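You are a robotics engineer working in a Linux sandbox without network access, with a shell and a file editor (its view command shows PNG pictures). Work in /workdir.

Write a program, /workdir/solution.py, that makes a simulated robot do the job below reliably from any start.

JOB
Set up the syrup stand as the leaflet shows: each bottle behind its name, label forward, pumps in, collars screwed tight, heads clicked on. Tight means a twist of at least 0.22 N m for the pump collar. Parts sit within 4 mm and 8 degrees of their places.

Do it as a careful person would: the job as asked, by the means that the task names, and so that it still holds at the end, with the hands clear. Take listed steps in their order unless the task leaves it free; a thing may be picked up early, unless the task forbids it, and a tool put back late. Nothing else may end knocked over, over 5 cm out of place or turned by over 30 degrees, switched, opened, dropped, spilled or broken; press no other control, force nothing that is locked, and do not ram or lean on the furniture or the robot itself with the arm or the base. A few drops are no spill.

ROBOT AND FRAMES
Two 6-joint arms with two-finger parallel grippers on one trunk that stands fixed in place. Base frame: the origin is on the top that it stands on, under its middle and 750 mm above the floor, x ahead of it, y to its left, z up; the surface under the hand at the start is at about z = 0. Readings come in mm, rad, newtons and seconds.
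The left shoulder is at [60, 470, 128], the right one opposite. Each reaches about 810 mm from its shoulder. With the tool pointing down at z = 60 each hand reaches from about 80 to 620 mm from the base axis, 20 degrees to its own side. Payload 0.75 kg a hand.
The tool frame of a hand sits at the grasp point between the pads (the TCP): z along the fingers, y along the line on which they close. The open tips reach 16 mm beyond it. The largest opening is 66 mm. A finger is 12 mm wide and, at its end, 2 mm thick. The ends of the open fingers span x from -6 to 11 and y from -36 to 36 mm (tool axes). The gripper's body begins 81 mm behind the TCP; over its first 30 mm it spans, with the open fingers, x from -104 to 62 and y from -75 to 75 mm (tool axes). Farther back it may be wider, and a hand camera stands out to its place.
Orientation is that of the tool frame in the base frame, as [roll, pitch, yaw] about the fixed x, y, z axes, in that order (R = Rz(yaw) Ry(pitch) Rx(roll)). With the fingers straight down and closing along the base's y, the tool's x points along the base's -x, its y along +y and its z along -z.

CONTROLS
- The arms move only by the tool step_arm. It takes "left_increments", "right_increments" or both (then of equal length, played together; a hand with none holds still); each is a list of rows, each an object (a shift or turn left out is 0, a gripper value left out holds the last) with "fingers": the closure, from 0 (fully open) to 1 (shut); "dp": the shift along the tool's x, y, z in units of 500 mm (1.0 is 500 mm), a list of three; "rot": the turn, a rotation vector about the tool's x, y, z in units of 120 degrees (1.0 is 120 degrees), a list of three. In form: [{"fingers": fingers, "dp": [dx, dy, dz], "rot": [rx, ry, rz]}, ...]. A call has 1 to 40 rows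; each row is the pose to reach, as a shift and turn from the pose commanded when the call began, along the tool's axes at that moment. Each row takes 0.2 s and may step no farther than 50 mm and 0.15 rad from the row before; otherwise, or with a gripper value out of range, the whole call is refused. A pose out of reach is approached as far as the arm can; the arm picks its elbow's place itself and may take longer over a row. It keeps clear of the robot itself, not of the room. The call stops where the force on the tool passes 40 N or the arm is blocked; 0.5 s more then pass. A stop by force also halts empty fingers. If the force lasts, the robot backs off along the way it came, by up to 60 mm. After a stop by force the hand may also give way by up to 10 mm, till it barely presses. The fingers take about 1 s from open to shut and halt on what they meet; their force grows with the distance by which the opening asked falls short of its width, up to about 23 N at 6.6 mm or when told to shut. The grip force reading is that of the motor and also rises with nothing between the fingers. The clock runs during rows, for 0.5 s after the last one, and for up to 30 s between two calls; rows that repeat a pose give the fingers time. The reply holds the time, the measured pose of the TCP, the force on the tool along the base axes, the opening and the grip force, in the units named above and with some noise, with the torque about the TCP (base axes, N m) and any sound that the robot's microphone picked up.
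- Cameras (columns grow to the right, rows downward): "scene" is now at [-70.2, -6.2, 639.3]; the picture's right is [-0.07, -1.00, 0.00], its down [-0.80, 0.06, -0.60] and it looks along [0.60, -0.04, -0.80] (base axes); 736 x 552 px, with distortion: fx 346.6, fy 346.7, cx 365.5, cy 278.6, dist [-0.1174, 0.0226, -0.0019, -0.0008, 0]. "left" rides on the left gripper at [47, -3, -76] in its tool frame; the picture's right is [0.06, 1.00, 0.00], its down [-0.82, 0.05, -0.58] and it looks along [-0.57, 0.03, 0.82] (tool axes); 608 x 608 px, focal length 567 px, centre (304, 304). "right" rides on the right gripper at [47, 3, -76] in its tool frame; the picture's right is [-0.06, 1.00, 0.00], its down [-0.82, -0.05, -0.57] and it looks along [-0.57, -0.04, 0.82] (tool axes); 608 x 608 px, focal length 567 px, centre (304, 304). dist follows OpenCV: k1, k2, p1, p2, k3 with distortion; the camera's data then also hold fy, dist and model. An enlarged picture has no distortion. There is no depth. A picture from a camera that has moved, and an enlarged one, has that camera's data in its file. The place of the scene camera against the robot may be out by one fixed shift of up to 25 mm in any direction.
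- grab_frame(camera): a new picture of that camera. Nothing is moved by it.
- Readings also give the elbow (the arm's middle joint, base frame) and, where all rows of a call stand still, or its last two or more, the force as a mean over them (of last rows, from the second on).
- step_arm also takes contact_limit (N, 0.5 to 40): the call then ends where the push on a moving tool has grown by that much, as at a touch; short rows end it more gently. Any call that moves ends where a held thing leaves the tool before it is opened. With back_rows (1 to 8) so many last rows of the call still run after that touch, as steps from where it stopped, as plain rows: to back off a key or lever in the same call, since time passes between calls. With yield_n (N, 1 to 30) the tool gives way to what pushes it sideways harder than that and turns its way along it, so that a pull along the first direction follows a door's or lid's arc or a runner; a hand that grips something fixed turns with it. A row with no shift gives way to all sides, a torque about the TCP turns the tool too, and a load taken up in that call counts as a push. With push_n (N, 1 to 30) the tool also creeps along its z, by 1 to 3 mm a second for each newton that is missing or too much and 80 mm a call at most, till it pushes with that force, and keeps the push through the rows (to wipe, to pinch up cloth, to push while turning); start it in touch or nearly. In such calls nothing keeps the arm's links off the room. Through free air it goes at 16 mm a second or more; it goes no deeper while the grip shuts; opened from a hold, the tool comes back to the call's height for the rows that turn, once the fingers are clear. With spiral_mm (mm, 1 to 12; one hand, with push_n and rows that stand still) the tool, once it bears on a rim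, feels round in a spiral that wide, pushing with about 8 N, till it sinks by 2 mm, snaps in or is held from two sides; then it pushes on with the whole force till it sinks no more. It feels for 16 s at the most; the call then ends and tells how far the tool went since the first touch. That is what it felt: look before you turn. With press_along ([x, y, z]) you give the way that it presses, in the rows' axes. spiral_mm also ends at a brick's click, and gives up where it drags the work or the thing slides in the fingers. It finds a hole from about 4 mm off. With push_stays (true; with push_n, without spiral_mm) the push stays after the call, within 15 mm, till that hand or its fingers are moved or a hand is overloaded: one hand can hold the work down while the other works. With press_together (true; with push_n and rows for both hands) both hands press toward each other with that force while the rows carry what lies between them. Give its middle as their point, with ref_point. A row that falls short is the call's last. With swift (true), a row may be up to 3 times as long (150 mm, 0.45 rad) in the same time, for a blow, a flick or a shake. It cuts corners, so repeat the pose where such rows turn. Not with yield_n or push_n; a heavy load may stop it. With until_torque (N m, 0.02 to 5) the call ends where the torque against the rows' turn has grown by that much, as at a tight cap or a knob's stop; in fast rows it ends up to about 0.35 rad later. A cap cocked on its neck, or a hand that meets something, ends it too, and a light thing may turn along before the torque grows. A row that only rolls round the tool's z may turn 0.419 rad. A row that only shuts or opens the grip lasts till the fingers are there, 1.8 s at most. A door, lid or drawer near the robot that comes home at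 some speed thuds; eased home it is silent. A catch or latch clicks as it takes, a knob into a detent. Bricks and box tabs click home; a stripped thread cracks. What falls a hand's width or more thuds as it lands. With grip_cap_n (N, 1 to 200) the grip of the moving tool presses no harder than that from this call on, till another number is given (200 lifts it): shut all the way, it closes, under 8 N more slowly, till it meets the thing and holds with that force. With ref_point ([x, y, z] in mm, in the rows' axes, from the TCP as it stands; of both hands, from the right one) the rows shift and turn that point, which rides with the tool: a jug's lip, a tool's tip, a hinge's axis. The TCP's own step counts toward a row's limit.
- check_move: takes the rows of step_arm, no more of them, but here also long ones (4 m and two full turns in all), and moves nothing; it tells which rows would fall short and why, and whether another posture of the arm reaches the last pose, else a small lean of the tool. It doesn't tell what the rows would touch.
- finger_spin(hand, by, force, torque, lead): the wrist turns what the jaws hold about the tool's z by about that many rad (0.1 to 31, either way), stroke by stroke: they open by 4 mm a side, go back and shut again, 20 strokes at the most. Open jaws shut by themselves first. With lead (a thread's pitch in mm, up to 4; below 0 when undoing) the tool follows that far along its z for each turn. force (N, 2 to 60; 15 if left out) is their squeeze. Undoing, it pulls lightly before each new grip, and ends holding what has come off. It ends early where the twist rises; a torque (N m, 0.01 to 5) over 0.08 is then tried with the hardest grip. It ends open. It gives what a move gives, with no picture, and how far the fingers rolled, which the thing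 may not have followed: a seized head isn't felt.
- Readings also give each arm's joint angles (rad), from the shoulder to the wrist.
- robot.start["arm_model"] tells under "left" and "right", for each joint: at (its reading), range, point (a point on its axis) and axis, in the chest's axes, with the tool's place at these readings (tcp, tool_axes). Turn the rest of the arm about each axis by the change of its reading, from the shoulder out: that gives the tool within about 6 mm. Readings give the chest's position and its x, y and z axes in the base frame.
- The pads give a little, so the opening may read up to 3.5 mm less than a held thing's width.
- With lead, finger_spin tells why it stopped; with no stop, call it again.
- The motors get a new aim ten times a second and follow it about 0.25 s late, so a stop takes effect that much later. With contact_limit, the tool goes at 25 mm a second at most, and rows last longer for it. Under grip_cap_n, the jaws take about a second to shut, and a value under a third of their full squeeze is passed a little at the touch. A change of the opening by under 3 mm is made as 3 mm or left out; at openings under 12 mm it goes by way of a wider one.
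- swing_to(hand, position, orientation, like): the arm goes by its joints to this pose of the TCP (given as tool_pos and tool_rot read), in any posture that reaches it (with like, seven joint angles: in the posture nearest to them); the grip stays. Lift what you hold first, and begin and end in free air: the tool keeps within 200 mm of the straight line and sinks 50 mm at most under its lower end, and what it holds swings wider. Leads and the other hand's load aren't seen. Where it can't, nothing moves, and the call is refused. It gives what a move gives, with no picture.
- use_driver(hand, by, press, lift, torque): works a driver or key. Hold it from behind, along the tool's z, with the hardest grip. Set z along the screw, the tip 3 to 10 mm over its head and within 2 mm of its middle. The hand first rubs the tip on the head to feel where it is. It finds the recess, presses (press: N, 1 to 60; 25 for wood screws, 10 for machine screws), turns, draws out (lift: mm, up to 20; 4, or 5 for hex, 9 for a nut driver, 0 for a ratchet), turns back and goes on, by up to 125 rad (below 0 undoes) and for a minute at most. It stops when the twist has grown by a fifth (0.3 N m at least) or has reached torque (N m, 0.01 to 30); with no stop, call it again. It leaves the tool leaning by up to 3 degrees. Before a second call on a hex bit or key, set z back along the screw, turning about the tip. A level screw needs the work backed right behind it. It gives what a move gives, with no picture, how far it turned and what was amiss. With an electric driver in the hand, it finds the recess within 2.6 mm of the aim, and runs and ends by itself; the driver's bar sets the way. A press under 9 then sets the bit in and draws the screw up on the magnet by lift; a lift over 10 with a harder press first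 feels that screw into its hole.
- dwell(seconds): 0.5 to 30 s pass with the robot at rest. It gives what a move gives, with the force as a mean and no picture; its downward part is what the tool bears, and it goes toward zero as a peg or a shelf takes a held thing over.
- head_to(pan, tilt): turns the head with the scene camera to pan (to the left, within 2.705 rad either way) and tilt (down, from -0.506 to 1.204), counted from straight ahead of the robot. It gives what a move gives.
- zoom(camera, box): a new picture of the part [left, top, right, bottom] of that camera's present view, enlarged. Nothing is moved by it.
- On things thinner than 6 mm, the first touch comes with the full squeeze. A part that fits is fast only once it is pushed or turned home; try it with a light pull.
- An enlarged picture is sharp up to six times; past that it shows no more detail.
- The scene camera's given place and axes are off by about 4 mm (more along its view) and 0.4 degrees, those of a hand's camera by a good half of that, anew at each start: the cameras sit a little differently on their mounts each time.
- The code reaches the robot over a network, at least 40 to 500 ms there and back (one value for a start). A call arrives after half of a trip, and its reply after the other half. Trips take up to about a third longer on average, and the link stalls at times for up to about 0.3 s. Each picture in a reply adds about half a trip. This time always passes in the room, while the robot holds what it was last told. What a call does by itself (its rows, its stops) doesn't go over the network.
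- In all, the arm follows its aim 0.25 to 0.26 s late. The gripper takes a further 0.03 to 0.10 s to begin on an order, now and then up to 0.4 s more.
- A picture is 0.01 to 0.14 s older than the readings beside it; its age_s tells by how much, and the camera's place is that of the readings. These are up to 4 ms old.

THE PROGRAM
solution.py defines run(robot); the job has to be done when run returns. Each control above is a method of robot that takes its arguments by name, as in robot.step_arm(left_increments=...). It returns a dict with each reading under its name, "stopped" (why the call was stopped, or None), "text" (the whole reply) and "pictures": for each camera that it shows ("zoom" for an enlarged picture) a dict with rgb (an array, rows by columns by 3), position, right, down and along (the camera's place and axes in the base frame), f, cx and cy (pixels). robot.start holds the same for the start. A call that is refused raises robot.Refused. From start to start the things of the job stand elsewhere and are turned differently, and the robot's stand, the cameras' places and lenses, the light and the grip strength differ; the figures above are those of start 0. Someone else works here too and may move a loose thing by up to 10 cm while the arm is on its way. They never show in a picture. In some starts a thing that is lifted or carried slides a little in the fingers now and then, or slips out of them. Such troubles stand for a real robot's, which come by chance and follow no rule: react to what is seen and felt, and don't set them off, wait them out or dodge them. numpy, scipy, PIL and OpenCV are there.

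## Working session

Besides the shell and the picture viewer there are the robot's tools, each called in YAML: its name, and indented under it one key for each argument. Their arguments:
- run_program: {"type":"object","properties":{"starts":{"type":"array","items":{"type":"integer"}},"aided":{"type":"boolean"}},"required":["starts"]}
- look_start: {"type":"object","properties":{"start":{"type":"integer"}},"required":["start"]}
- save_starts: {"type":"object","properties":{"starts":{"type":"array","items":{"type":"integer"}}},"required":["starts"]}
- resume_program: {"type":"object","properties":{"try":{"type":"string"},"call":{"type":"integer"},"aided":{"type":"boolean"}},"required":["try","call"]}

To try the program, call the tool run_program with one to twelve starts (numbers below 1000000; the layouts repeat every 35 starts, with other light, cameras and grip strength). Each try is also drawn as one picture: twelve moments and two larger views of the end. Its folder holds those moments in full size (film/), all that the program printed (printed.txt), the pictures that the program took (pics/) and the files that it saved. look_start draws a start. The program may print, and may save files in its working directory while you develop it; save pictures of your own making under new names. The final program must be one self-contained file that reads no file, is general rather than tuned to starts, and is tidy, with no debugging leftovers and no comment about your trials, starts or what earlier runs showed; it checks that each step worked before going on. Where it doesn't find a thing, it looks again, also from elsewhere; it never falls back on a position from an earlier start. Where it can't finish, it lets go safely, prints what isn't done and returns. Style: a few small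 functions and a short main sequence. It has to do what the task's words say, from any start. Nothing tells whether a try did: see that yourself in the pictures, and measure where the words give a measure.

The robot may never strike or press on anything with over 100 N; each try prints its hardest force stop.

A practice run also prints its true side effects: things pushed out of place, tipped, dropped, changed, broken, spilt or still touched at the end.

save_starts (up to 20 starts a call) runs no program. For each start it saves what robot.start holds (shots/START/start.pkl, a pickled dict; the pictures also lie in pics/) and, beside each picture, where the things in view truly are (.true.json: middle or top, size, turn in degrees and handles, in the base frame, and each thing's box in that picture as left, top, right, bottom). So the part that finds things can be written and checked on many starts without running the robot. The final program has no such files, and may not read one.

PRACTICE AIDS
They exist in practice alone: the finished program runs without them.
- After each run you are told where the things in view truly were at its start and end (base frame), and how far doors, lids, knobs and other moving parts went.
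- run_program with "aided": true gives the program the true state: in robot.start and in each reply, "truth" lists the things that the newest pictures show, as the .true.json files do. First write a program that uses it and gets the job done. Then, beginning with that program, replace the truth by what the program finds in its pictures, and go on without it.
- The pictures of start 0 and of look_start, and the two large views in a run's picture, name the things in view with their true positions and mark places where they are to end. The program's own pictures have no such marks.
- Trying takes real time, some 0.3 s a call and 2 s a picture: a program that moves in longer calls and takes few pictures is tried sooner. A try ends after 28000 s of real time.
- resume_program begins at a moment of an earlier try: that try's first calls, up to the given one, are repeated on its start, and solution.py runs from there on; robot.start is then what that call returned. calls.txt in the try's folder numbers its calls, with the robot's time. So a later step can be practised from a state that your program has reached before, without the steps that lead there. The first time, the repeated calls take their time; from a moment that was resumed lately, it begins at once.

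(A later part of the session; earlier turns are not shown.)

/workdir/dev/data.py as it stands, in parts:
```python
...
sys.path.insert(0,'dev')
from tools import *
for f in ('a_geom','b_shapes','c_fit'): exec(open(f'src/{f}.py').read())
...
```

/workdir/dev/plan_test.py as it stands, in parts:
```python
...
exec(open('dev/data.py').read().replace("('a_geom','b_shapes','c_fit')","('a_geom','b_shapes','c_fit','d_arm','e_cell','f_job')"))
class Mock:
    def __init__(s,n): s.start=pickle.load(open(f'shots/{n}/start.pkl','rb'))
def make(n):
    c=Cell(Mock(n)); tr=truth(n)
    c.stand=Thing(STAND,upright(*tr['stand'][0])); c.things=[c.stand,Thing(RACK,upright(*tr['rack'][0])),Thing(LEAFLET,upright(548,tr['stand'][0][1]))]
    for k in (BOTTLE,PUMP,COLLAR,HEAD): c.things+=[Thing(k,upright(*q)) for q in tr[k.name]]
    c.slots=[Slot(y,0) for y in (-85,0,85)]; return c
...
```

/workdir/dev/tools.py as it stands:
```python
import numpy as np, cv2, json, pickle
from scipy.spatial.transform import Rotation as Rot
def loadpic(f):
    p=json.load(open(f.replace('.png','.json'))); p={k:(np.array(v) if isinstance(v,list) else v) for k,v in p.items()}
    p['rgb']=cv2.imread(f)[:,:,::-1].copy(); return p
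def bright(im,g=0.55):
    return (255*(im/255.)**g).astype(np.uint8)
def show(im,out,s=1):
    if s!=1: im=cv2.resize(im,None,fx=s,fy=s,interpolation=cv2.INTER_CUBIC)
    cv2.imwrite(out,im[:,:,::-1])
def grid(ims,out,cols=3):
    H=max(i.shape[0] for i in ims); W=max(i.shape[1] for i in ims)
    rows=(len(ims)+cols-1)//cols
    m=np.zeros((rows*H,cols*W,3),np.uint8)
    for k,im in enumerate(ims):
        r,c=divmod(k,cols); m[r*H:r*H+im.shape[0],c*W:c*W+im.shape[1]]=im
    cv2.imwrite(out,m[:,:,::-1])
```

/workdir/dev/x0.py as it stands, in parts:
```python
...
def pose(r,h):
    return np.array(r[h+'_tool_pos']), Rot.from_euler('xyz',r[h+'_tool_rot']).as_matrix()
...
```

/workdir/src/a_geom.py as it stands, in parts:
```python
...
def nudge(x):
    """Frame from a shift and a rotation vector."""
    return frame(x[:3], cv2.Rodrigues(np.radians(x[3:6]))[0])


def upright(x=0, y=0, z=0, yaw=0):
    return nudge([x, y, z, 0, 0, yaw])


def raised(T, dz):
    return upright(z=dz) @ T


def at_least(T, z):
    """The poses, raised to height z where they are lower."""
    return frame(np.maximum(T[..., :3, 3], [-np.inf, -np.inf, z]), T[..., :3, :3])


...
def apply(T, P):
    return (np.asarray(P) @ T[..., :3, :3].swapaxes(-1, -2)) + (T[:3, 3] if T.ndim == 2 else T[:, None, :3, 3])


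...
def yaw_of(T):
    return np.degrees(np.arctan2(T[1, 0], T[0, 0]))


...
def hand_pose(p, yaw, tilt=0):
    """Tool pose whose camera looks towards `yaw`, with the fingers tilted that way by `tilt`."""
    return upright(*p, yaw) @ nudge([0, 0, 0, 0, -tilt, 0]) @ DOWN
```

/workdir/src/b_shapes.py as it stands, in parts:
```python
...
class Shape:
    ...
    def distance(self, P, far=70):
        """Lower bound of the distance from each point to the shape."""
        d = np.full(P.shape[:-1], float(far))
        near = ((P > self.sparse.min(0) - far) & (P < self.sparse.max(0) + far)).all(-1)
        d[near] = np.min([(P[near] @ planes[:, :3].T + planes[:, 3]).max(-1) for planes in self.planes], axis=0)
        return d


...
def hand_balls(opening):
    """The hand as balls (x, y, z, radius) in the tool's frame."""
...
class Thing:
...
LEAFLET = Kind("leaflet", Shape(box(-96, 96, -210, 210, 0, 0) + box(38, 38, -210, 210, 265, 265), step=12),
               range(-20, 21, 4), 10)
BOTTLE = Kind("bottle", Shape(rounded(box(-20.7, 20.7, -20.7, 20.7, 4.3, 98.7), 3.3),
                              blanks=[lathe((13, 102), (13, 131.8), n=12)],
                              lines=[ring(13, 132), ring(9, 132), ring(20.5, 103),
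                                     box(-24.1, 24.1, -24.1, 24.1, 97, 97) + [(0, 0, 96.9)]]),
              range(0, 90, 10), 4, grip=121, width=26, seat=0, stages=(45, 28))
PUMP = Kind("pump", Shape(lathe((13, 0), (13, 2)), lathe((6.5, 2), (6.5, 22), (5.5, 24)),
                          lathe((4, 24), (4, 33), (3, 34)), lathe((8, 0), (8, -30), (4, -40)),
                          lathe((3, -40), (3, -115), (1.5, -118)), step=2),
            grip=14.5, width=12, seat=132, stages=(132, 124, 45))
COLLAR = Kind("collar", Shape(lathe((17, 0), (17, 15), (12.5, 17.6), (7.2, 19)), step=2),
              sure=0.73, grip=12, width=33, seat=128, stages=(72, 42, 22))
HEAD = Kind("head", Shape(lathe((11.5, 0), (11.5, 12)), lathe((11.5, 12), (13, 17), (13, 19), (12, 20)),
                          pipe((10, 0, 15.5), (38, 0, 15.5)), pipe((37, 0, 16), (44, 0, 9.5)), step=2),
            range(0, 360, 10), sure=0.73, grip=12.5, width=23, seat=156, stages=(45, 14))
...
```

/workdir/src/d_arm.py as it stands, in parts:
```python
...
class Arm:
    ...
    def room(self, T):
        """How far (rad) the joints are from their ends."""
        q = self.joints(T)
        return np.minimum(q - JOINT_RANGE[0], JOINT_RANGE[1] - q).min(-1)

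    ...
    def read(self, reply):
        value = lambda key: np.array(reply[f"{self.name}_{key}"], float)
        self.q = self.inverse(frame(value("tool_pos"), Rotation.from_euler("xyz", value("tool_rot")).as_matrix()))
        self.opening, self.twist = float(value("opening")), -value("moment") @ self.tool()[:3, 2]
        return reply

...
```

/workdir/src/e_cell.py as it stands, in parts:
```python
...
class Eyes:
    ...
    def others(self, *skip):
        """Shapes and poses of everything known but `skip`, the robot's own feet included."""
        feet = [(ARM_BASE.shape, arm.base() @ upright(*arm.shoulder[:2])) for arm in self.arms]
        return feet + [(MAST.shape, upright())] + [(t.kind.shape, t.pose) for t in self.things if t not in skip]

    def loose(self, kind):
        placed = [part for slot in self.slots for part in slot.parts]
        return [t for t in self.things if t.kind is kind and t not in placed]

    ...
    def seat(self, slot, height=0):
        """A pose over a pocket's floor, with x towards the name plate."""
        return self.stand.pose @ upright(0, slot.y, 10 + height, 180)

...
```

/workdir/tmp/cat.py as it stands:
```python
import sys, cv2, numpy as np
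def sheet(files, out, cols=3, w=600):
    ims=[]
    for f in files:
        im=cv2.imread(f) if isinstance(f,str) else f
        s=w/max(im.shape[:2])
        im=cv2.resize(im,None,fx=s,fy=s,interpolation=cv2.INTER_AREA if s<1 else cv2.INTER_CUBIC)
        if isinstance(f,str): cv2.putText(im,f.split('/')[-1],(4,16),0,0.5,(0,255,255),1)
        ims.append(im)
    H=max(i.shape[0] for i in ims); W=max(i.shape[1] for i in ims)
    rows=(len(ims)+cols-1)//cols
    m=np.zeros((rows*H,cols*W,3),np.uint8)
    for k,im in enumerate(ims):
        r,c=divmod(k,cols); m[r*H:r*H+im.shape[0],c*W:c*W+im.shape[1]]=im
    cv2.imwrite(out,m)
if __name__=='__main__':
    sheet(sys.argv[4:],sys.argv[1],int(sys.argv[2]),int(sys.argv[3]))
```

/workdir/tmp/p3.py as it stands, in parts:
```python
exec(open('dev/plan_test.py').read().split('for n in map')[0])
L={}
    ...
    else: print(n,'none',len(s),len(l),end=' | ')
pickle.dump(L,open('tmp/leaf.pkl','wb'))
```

View /workdir/tmp/a.png

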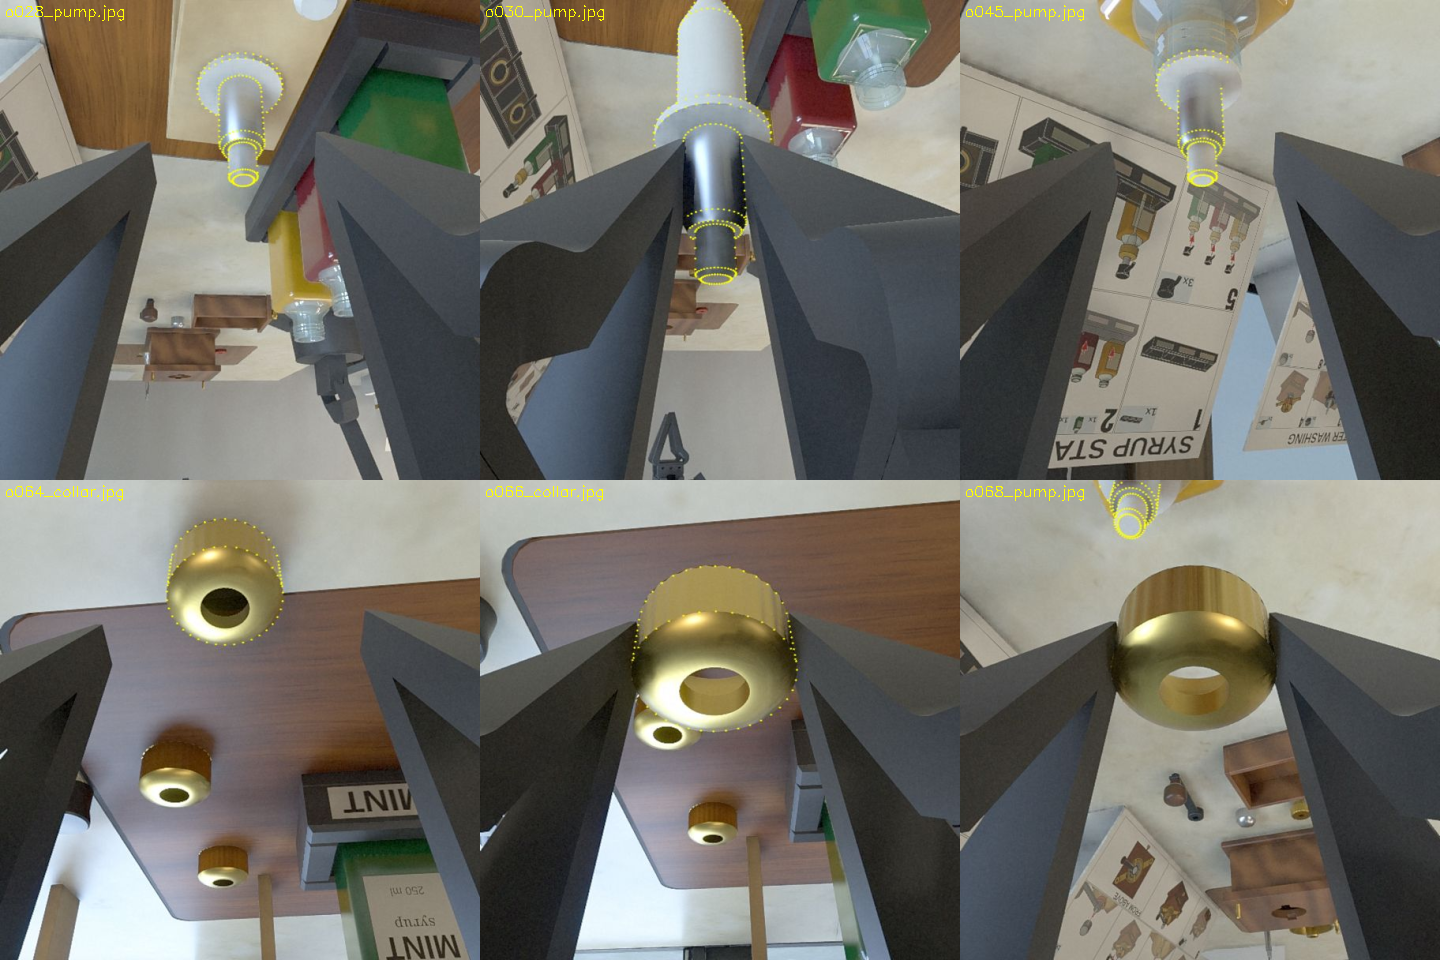

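```bash
cd /workdir; sed -i 's/^from tools import \*/from tools import loadpic/' dev/data.py; timeout 550 python3 tmp/p2.py
```

```text
0 head [ 303. -167.] -63 [-6.  4. 13. 10.]
2 collar [ 326. -179.] 103 [2. 7. 4. 7.]
2 head [ 311. -235.] -79 [0. 6. 0. 6.]
4 collar [ 304. -173.] -172 [ 7. 16. 13. 16.]
4 head [ 320. -273.] -86 [-3.  7. -3.  7.]
6 head [ 322. -282.] -114 [ 8. 12.  8. 12.]
7 collar [ 355. -101.] -175 [ 9. 11. 11. 11.]
7 head [ 313. -189.] -110 [-3. 26. -3. 22.]
8 collar [ 445. -152.] 158 [-11. -11. -11. -11.]
8 head [ 328. -289.] -80 [-5. 18. -5. 18.]
9 head [ 321. -215.] -104 [-2.  6. -2.  6.]
10 head [ 439. -158.] -92 [-14. -11. -14. -11.]
11 head [ 323. -308.] -96 [ 9. 19.  9. 19.]
13 head [ 327. -304.] -91 [3. 8. 3. 8.]
14 head [ 331. -249.] -93 [-16.  15. -16.  15.]
15 collar [344. -87.] 168 [ 3.  8. 12. 12.]
15 head [ 339. -152.] -88 [-8. -6. -1.  2.]
18 head [ 333. -199.] -96 [-17.   1. -16.   1.]
19 collar [352. -95.] -151 [ 5. 11. 11. 12.]
21 head [ 317. -235.] -61 [ 7. 11.  7. 11.]
22 head [ 340. -284.] -96 [-10.   4. -10.   4.]
23 head [ 332. -252.] -95 [-15.  13. -15.  13.]
24 collar [ 308. -168.] -161 [-1. 18. 13. 18.]
28 head [ 306. -167.] -87 [-5. 11. 13. 12.]
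30 collar [ 356. -103.] -104 [ 4. 10. 10. 12.]
31 head [ 332. -197.] 83 [-12.  11. -12.  11.]
32 head [ 339. -190.] -108 [-17.   1. -17.   1.]
33 collar [ 318. -176.] 166 [ 2.  9.  7. 13.]
33 head [ 286. -272.] -96 [ 9. 15.  9. 15.]
```

```bash
cd /workdir; python3 - <<'E'
s=open('dev/plan_test.py').read()
s=s.replace("Thing(LEAFLET,upright(548,tr['stand'][0][1]))","Thing(LEAFLET,LEAF.get(n%35,upright(548,0)))").replace("class Mock","LEAF=pickle.load(open('tmp/leaf.pkl','rb'))\nclass Mock")
open('dev/plan_test.py','w').write(s)
import pickle
L=pickle.load(open('tmp/leaf.pkl','rb')); print({k:L[k] for k in (8,10)})
E
```

```text
{8: array([[ 9.99800273e-01,  1.99853615e-02,  1.56472641e-06,
         5.66274917e+02],
       [-1.99853615e-02,  9.99800273e-01,  1.58822108e-06,
         5.20519203e+01],
       [-1.53267272e-06, -1.61917549e-06,  1.00000000e+00,
         3.24323791e+00],
       [ 0.00000000e+00,  0.00000000e+00,  0.00000000e+00,
         1.00000000e+00]]), 10: array([[ 9.97636449e-01,  6.87132911e-02,  1.54189846e-07,
         5.62878928e+02],
       [-6.87132911e-02,  9.97636449e-01,  3.73063361e-07,
         9.65259352e+00],
       [-1.28190999e-07, -3.82776498e-07,  1.00000000e+00,
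         3.46673643e-01],
       [ 0.00000000e+00,  0.00000000e+00,  0.00000000e+00,
         1.00000000e+00]])}
```

```bash
cd /workdir; cat > tmp/p3.py <<'E'
exec(open('dev/plan_test.py').read().split('for n in map')[0])
def gaps(c,arm,t,G,opening):
    T=(t.pose@G).reshape(-1,4,4); balls=hand_balls(opening); g=[]
    for P in (T,T@upright(z=-20),T@upright(z=-45),at_least(T@upright(z=-45),120),at_least(T@upright(z=-45),170),raised(T,20),raised(T,50)):
        X=apply(P,balls[:,:3]); d=np.min([(s.distance(apply(inv(M),X))-balls[:,3]).min(1) for s,M in c.others(t)],0)
        d=np.minimum(d,(X[...,2]-balls[:,3])[:,20:].min(1))
        g.append(np.where(arm.room(P)>0.05,d,-99))
    return np.min(g,0)
Y=np.arange(0,360,7.5); TT=[0,10,-10,20,-20,30,-30,45,-45]
def fam(kind,lim,tilts,rolls=(0,)):
    yaws=Y[np.abs((Y+90)%180-90)<=lim]
    L=[(y,t,r) for y in yaws for t in tilts for r in rolls]
    return L,np.array([hand_pose([0,0,kind.grip],y,t)@nudge([0,0,0,r,0,0])@upright(z=-8) for y,t,r in L])
def spout():
    L=[(y,t,r) for y in (0,180) for t in TT for r in (0,15,-15,30,-30,45,-45)]
    return L,np.array([nudge([26,0,15.5,r,0,0])@hand_pose([0,0,0],y,t)@upright(z=-10) for y,t,r in L])
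def long():
    L=[(y,t,0) for y in (90,270) for t in TT]
    return L,np.array([hand_pose([16,0,12.5],y,t)@upright(z=-8) for y,t,r in L])
for n in (0,2,4,6,7,8,9,10,13,14,15,18,22,23,31,32,33):
    c=make(n)
    before=list(c.things)
    after=[t for t in c.things if t.kind not in (BOTTLE,PUMP)]+[Thing(k,c.seat(s,k.seat)) for s in c.slots for k in (BOTTLE,PUMP)]
    for k in (COLLAR,HEAD):
        for t in c.loose(k):
            c.things=[x for x in after if not(k is HEAD and x.kind is COLLAR)]
            def best(F,w):
                g=np.array([gaps(c,arm,t,F[1],w) for arm in c.arms]); a,i=np.unravel_index(g.argmax(),g.shape); return g.max(),'%4.0f %s %s'%(g.max(),'LR'[a],np.array(F[0][i]).astype(int))
            g,s=best(fam(k,37.5 if k is HEAD else 90,TT),k.width+18)
            if g<9:
                r=[s,best(fam(k,37.5 if k is HEAD else 90,TT,(15,-15)),k.width+18)[1]]
                if k is HEAD: r+=[best(spout(),24)[1],best(long(),66)[1]]
                print(n,k.name,np.round(t.pose[:2,3]-[0,c.stand.pose[1,3]]),round(yaw_of(t.pose)),' | '.join(r))
            c.things=before
E
timeout 570 python3 tmp/p3.py
```

```text
0 head [ 303. -167.] -63   -1 R [217   0   0] |   13 R [150  45  15] |   10 R [  0 -20  45] |    9 R [270 -20   0]
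2 collar [ 326. -179.] 103    7 R [105 -20   0] |   10 R [300  30  15]
2 head [ 311. -235.] -79    3 R [217 -20   0] |    3 R [217   0  15] |   13 R [  0 -20  30] |   18 R [270 -20   0]
4 head [ 320. -273.] -86    5 R [30 45  0] |    6 R [ 15  30 -15] |   11 R [180  45  15] |   17 R [90 45  0]
9 head [ 321. -215.] -104    6 R [157  45   0] |   26 R [322 -30 -15] |   24 R [180  10  30] |   21 R [270 -30   0]
10 head [ 439. -158.] -92    3 R [217  45   0] |   11 R [210  45 -15] |   11 R [  0 -10 -30] |   -4 R [ 90 -20   0]
13 head [ 327. -304.] -91    6 R [322 -30   0] |    6 R [217 -30  15] |   18 R [180  45  15] |   16 R [270 -30   0]
14 head [ 331. -249.] -93    7 R [142  45   0] |   13 R [ 37  45 -15] |   12 R [180   0  30] |   18 R [270 -30   0]
15 collar [344. -87.] 168    8 R [232 -20   0] |    9 L [ 52  45 -15]
15 head [ 339. -152.] -88   -6 R [22 20  0] |   -1 R [142  30  15] |    0 R [180  20  45] |  -12 R [90  0  0]
18 head [ 333. -199.] -96  -12 R [157  45   0] |   17 R [142  45  15] |   13 R [180  20  45] |   16 R [90 45  0]
22 head [ 340. -284.] -96    1 R [142  45   0] |    3 R [ 37  45 -15] |    9 R [  0 -30  30] |   12 R [90 45  0]
23 head [ 332. -252.] -95    8 R [142  45   0] |   11 R [ 30  45 -15] |   11 R [180   0  30] |   18 R [270 -30   0]
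31 head [ 332. -197.] 83    0 R [330  45   0] |   -2 R [352  45  15] |   -2 R [180 -45 -30] |   -7 R [ 90 -20   0]
32 head [ 339. -190.] -108  -11 R [142  20   0] |   16 R [142  45  15] |   12 R [ 0  0 45] |    1 R [270 -30   0]
33 collar [ 318. -176.] 166    8 R [210  45   0] |   11 R [ 60 -30 -15]
```

```bash
cd /workdir; python3 - <<'E'
s=open('tmp/p3.py').read()
a=s.index('for n in (0,2')
s=s[:a]+'''
for n in (0,2,4,9,10,13,14,15,18,22,23,31,32):
    c=make(n)
    before=list(c.things)
    after=[t for t in c.things if t.kind not in (BOTTLE,PUMP)]+[Thing(k,c.seat(s,k.seat)) for s in c.slots for k in (BOTTLE,PUMP)]
    k=HEAD
    for t in c.loose(k):
        def best(F,w):
            g=np.array([gaps(c,arm,t,F[1],w) for arm in c.arms[1:]]); a,i=np.unravel_index(g.argmax(),g.shape); return g.max(),'%4.0f %-14s'%(g.max(),np.array(F[0][i]).astype(int))
        for name,things in (('after ',[x for x in after if x.kind is not COLLAR]),('before',before)):
            c.things=things
            g,s=best(fam(k,37.5,TT),k.width+18)
            if g>8 and name=='after ': break
            print('%2d'%n,name,np.round(t.pose[:2,3]),round(yaw_of(t.pose)),' | '.join([s,best(fam(k,52.5,TT),48)[1],best(fam(k,60,TT),56)[1],best(spout(),24)[1],best(long(),66)[1]]))
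        c.things=before
'''
open('tmp/p4.py','w').write(s)
E
timeout 570 python3 tmp/p4.py
```

```text
 0 after  [ 303. -247.] -63   -1 [217   0   0]  |   14 [127  45   0]  |   15 [120  45   0]  |   10 [  0 -20  45]  |    9 [270 -20   0] 
 0 before [ 303. -247.] -63   11 [352  30   0]  |   13 [352  30   0]  |   13 [ 0 30  0]     |   17 [ 0 30 15]     |    9 [270 -20   0] 
 2 after  [ 311. -315.] -79    3 [217 -20   0]  |    8 [232 -20   0]  |   12 [240 -20   0]  |   13 [  0 -20  30]  |   18 [270 -20   0] 
 2 before [ 311. -315.] -79    3 [217 -20   0]  |    7 [232 -20   0]  |   10 [300 -20   0]  |   13 [  0 -20  30]  |   16 [270 -20   0] 
 4 after  [ 320. -353.] -86    5 [30 45  0]     |    6 [127  45   0]  |    9 [300 -20   0]  |   11 [180  45  15]  |   17 [90 45  0]    
 4 before [ 320. -353.] -86    5 [30 45  0]     |    6 [127  45   0]  |    9 [300 -20   0]  |   11 [180  45  15]  |   17 [90 45  0]    
 9 after  [ 321. -295.] -104    6 [157  45   0]  |   12 [307 -20   0]  |   20 [120  45   0]  |   24 [180  10  30]  |   21 [270 -30   0] 
 9 before [ 321. -295.] -104    6 [157  45   0]  |   12 [307 -20   0]  |   20 [120  45   0]  |   29 [180  10  30]  |   21 [270 -30   0] 
10 after  [ 439. -238.] -92    3 [217  45   0]  |   13 [225  45   0]  |   12 [232  45   0]  |   11 [  0 -10 -30]  |   -4 [ 90 -20   0] 
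10 before [ 439. -238.] -92    3 [217  45   0]  |   13 [225  45   0]  |   12 [232  45   0]  |   11 [  0 -10 -30]  |   -4 [ 90 -20   0] 
13 after  [ 327. -334.] -91    6 [322 -30   0]  |    7 [232 -30   0]  |    8 [240 -30   0]  |   18 [180  45  15]  |   16 [270 -30   0] 
13 before [ 327. -334.] -91    6 [322 -30   0]  |    7 [232 -30   0]  |    8 [240 -30   0]  |   18 [180  45  15]  |   16 [270 -30   0] 
14 after  [ 331. -329.] -93    7 [142  45   0]  |   13 [135  45   0]  |   12 [60 45  0]     |   12 [180   0  30]  |   18 [270 -30   0] 
14 before [ 331. -329.] -93    7 [142  45   0]  |   13 [135  45   0]  |   11 [135  45   0]  |   12 [180   0  30]  |   18 [270 -30   0] 
15 after  [ 339. -182.] -88   -6 [22 20  0]     |   -6 [22 20  0]     |   -6 [22 20  0]     |    0 [180  20  45]  |  -12 [90  0  0]    
15 before [ 339. -182.] -88    0 [217 -30   0]  |    4 [225 -30   0]  |    4 [217 -30   0]  |    7 [180  10  45]  |   -1 [270 -30   0] 
18 after  [ 333. -229.] -96  -12 [157  45   0]  |   -2 [307 -20   0]  |   18 [120  45   0]  |   13 [180  20  45]  |   16 [90 45  0]    
18 before [ 333. -229.] -96   -8 [30 45  0]     |   -2 [307 -20   0]  |   14 [120  45   0]  |    8 [180  10  30]  |   16 [90 45  0]    
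22 after  [ 340. -364.] -96    1 [142  45   0]  |    3 [52 45  0]     |    4 [60 45  0]     |    9 [  0 -30  30]  |   12 [90 45  0]    
22 before [ 340. -364.] -96    1 [142  45   0]  |    3 [52 45  0]     |    4 [60 45  0]     |    9 [  0 -30  30]  |   12 [90 45  0]    
23 after  [ 332. -332.] -95    8 [142  45   0]  |    8 [142  45   0]  |   11 [60 45  0]     |   11 [180   0  30]  |   18 [270 -30   0] 
23 before [ 332. -332.] -95    8 [142  45   0]  |   11 [52 45  0]     |    9 [60 45  0]     |   11 [180   0  30]  |   18 [270 -30   0] 
31 after  [ 332. -277.] 83    0 [330  45   0]  |    0 [330  45   0]  |    0 [120 -20   0]  |   -2 [180 -45 -30]  |   -7 [ 90 -20   0] 
31 before [ 332. -277.] 83    0 [330  45   0]  |    0 [330  45   0]  |    4 [ 60 -30   0]  |   12 [  0  20 -45]  |    0 [ 90 -30   0] 
32 after  [ 339. -270.] -108  -11 [142  20   0]  |   12 [127  45   0]  |   13 [120  45   0]  |   12 [ 0  0 45]     |    1 [270 -30   0] 
32 before [ 339. -270.] -108  -10 [37 45  0]     |   10 [127  45   0]  |   10 [300 -30   0]  |   13 [180  10  30]  |   11 [270 -30   0] 
```

```bash
cd /workdir; sed -n '43,75p' runs/021_start3/log.txt | cut -c1-170; sed -n '49,56p' runs/021_start3/calls.txt | cut -c1-200
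```

```text
   #46 t148 PICKED bottle left open 26.6 grip pt [ 0.9 -1.3 10.4]
   #47 t152 travel left (267.2 -128.5 185.6 yaw -82 tilt 29)
    #48 t152 locate o004_bottle (268.1 -133.3 56.5 yaw -179 lean 1.3) moved [-1.6  0.4 -1. ] [-0.7 -0.9  0.8] sup 0.55
    #48 t152 locate o005_stand (266.2 -48.0 0.0 yaw 0 lean 0.0) moved [0. 0. 0.] [-0.  0.  0.] sup 0.00
      [49 step_arm t=154] stopped in row 3 (left hand): CONTACT  
      [50 step_arm t=155] stopped in row 6 (left hand): CONTACT  
      [51 step_arm t=156] stopped in row 2 (left hand): CONTACT  
    #51 t156 lower False off [-1.1  0.1  8.1] [-4.9, 14.2, -8.5]
!! recover #53 t160 the left hand was stopped on its way
   #54 t164 travel left (291.7 141.4 177.1 yaw -63 tilt 30)
    #55 t164 locate o006_bottle (294.4 130.2 60.6 yaw -160 lean 3.6) moved [ 0.  -2.7 -0.5] [ 0.9 -0.4 -0.9] sup 0.55
     #58 t169 settle 2 [ 0.1 -0.5 -0.5]
    #59 t172 lower True off [ 0.7 -1.4  0.1] [-0.4, 1.3, 0.7]
   faces {0: 1.0}
   #65 t181 PICK bottle (293.4 136.0 0.6 yaw -160 lean 0.0) cost 24
   #67 t189 travel left (278.0 157.5 167.5 yaw -55 tilt 30)
    #68 t189 locate o007_bottle (297.6 133.5 0.7 yaw -163 lean 0.0) moved [ 4.3 -2.5  0.1] [ 0.  -0.  -3.1] sup 0.58
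    #70 t193 locate o008_bottle (297.1 133.5 1.1 yaw -160 lean 0.0) moved [-0.5  0.1  0.4] [-0. -0.  3.] sup 0.48
     #72 t196 settle 2 [-0.1  0.2  0.8]
    #75 t199 locate o009_bottle (292.8 135.6 33.6 yaw -161 lean 0.6) moved [-0.9 -1.5 -3.7] [ 1.   0.  -1.4] sup 0.59
   #75 t199 PICKED bottle left open 26.0 grip pt [ 3.2 -1.1 11.4]
   #76 t203 travel left (266.8 -130.1 187.6 yaw -74 tilt 29)
    #77 t203 locate o010_bottle (267.8 -133.7 57.9 yaw -179 lean 0.3) moved [-0.7  0.7 -0.2] [-0.4 -0.3  1.2] sup 0.65
    #77 t203 locate o011_stand (266.2 -48.0 0.0 yaw 0 lean 0.0) moved [0. 0. 0.] [-0.  0.  0.] sup 0.00
      [78 step_arm t=205] stopped in row 3 (left hand): CONTACT  
      [79 step_arm t=208] stopped in row 11 (left hand): CONTACT  
    #79 t208 lower True off [-0.6 -2.2  1.6] [-2.1, 5.0, -2.4]
    #82 t212 locate o012_bottle (264.6 -132.5 10.3 yaw 179 lean 0.9) moved [-1.9  0.5  0.3] [-0.1 -0.9 -0.8] sup 0.66
    #86 t218 locate scene bottle (264.6 -131.6 10.8 yaw -178 lean 0.9) moved [-0.1  0.9  0.5] [ 0.  -0.   2.1] sup 0.74
   faces {0: 1.0}
== #86 t218 set_bottle 0
   faces {90: 1.0}
   #87 t218 PICK bottle (376.8 55.7 0.3 yaw 169 lean 0.0) cost 12
49 153.6 s step_arm
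50 155.4 s step_arm
51 156.4 s step_arm
52 158.4 s step_arm
53 159.9 s step_arm
54 164.2 s step_arm
55 164.2 s grab_frame
56 166.8 s step_arm
```

```bash
cd /workdir; r=runs/021_start3; python3 tmp/cat.py tmp/a.png 3 520 $r/o004_bottle.jpg $r/o007_bottle.jpg $r/o008_bottle.jpg $r/o009_bottle.jpg $r/o012_bottle.jpg runs/021_start1/o003_bottle.jpg
```

```text
(no output)
```

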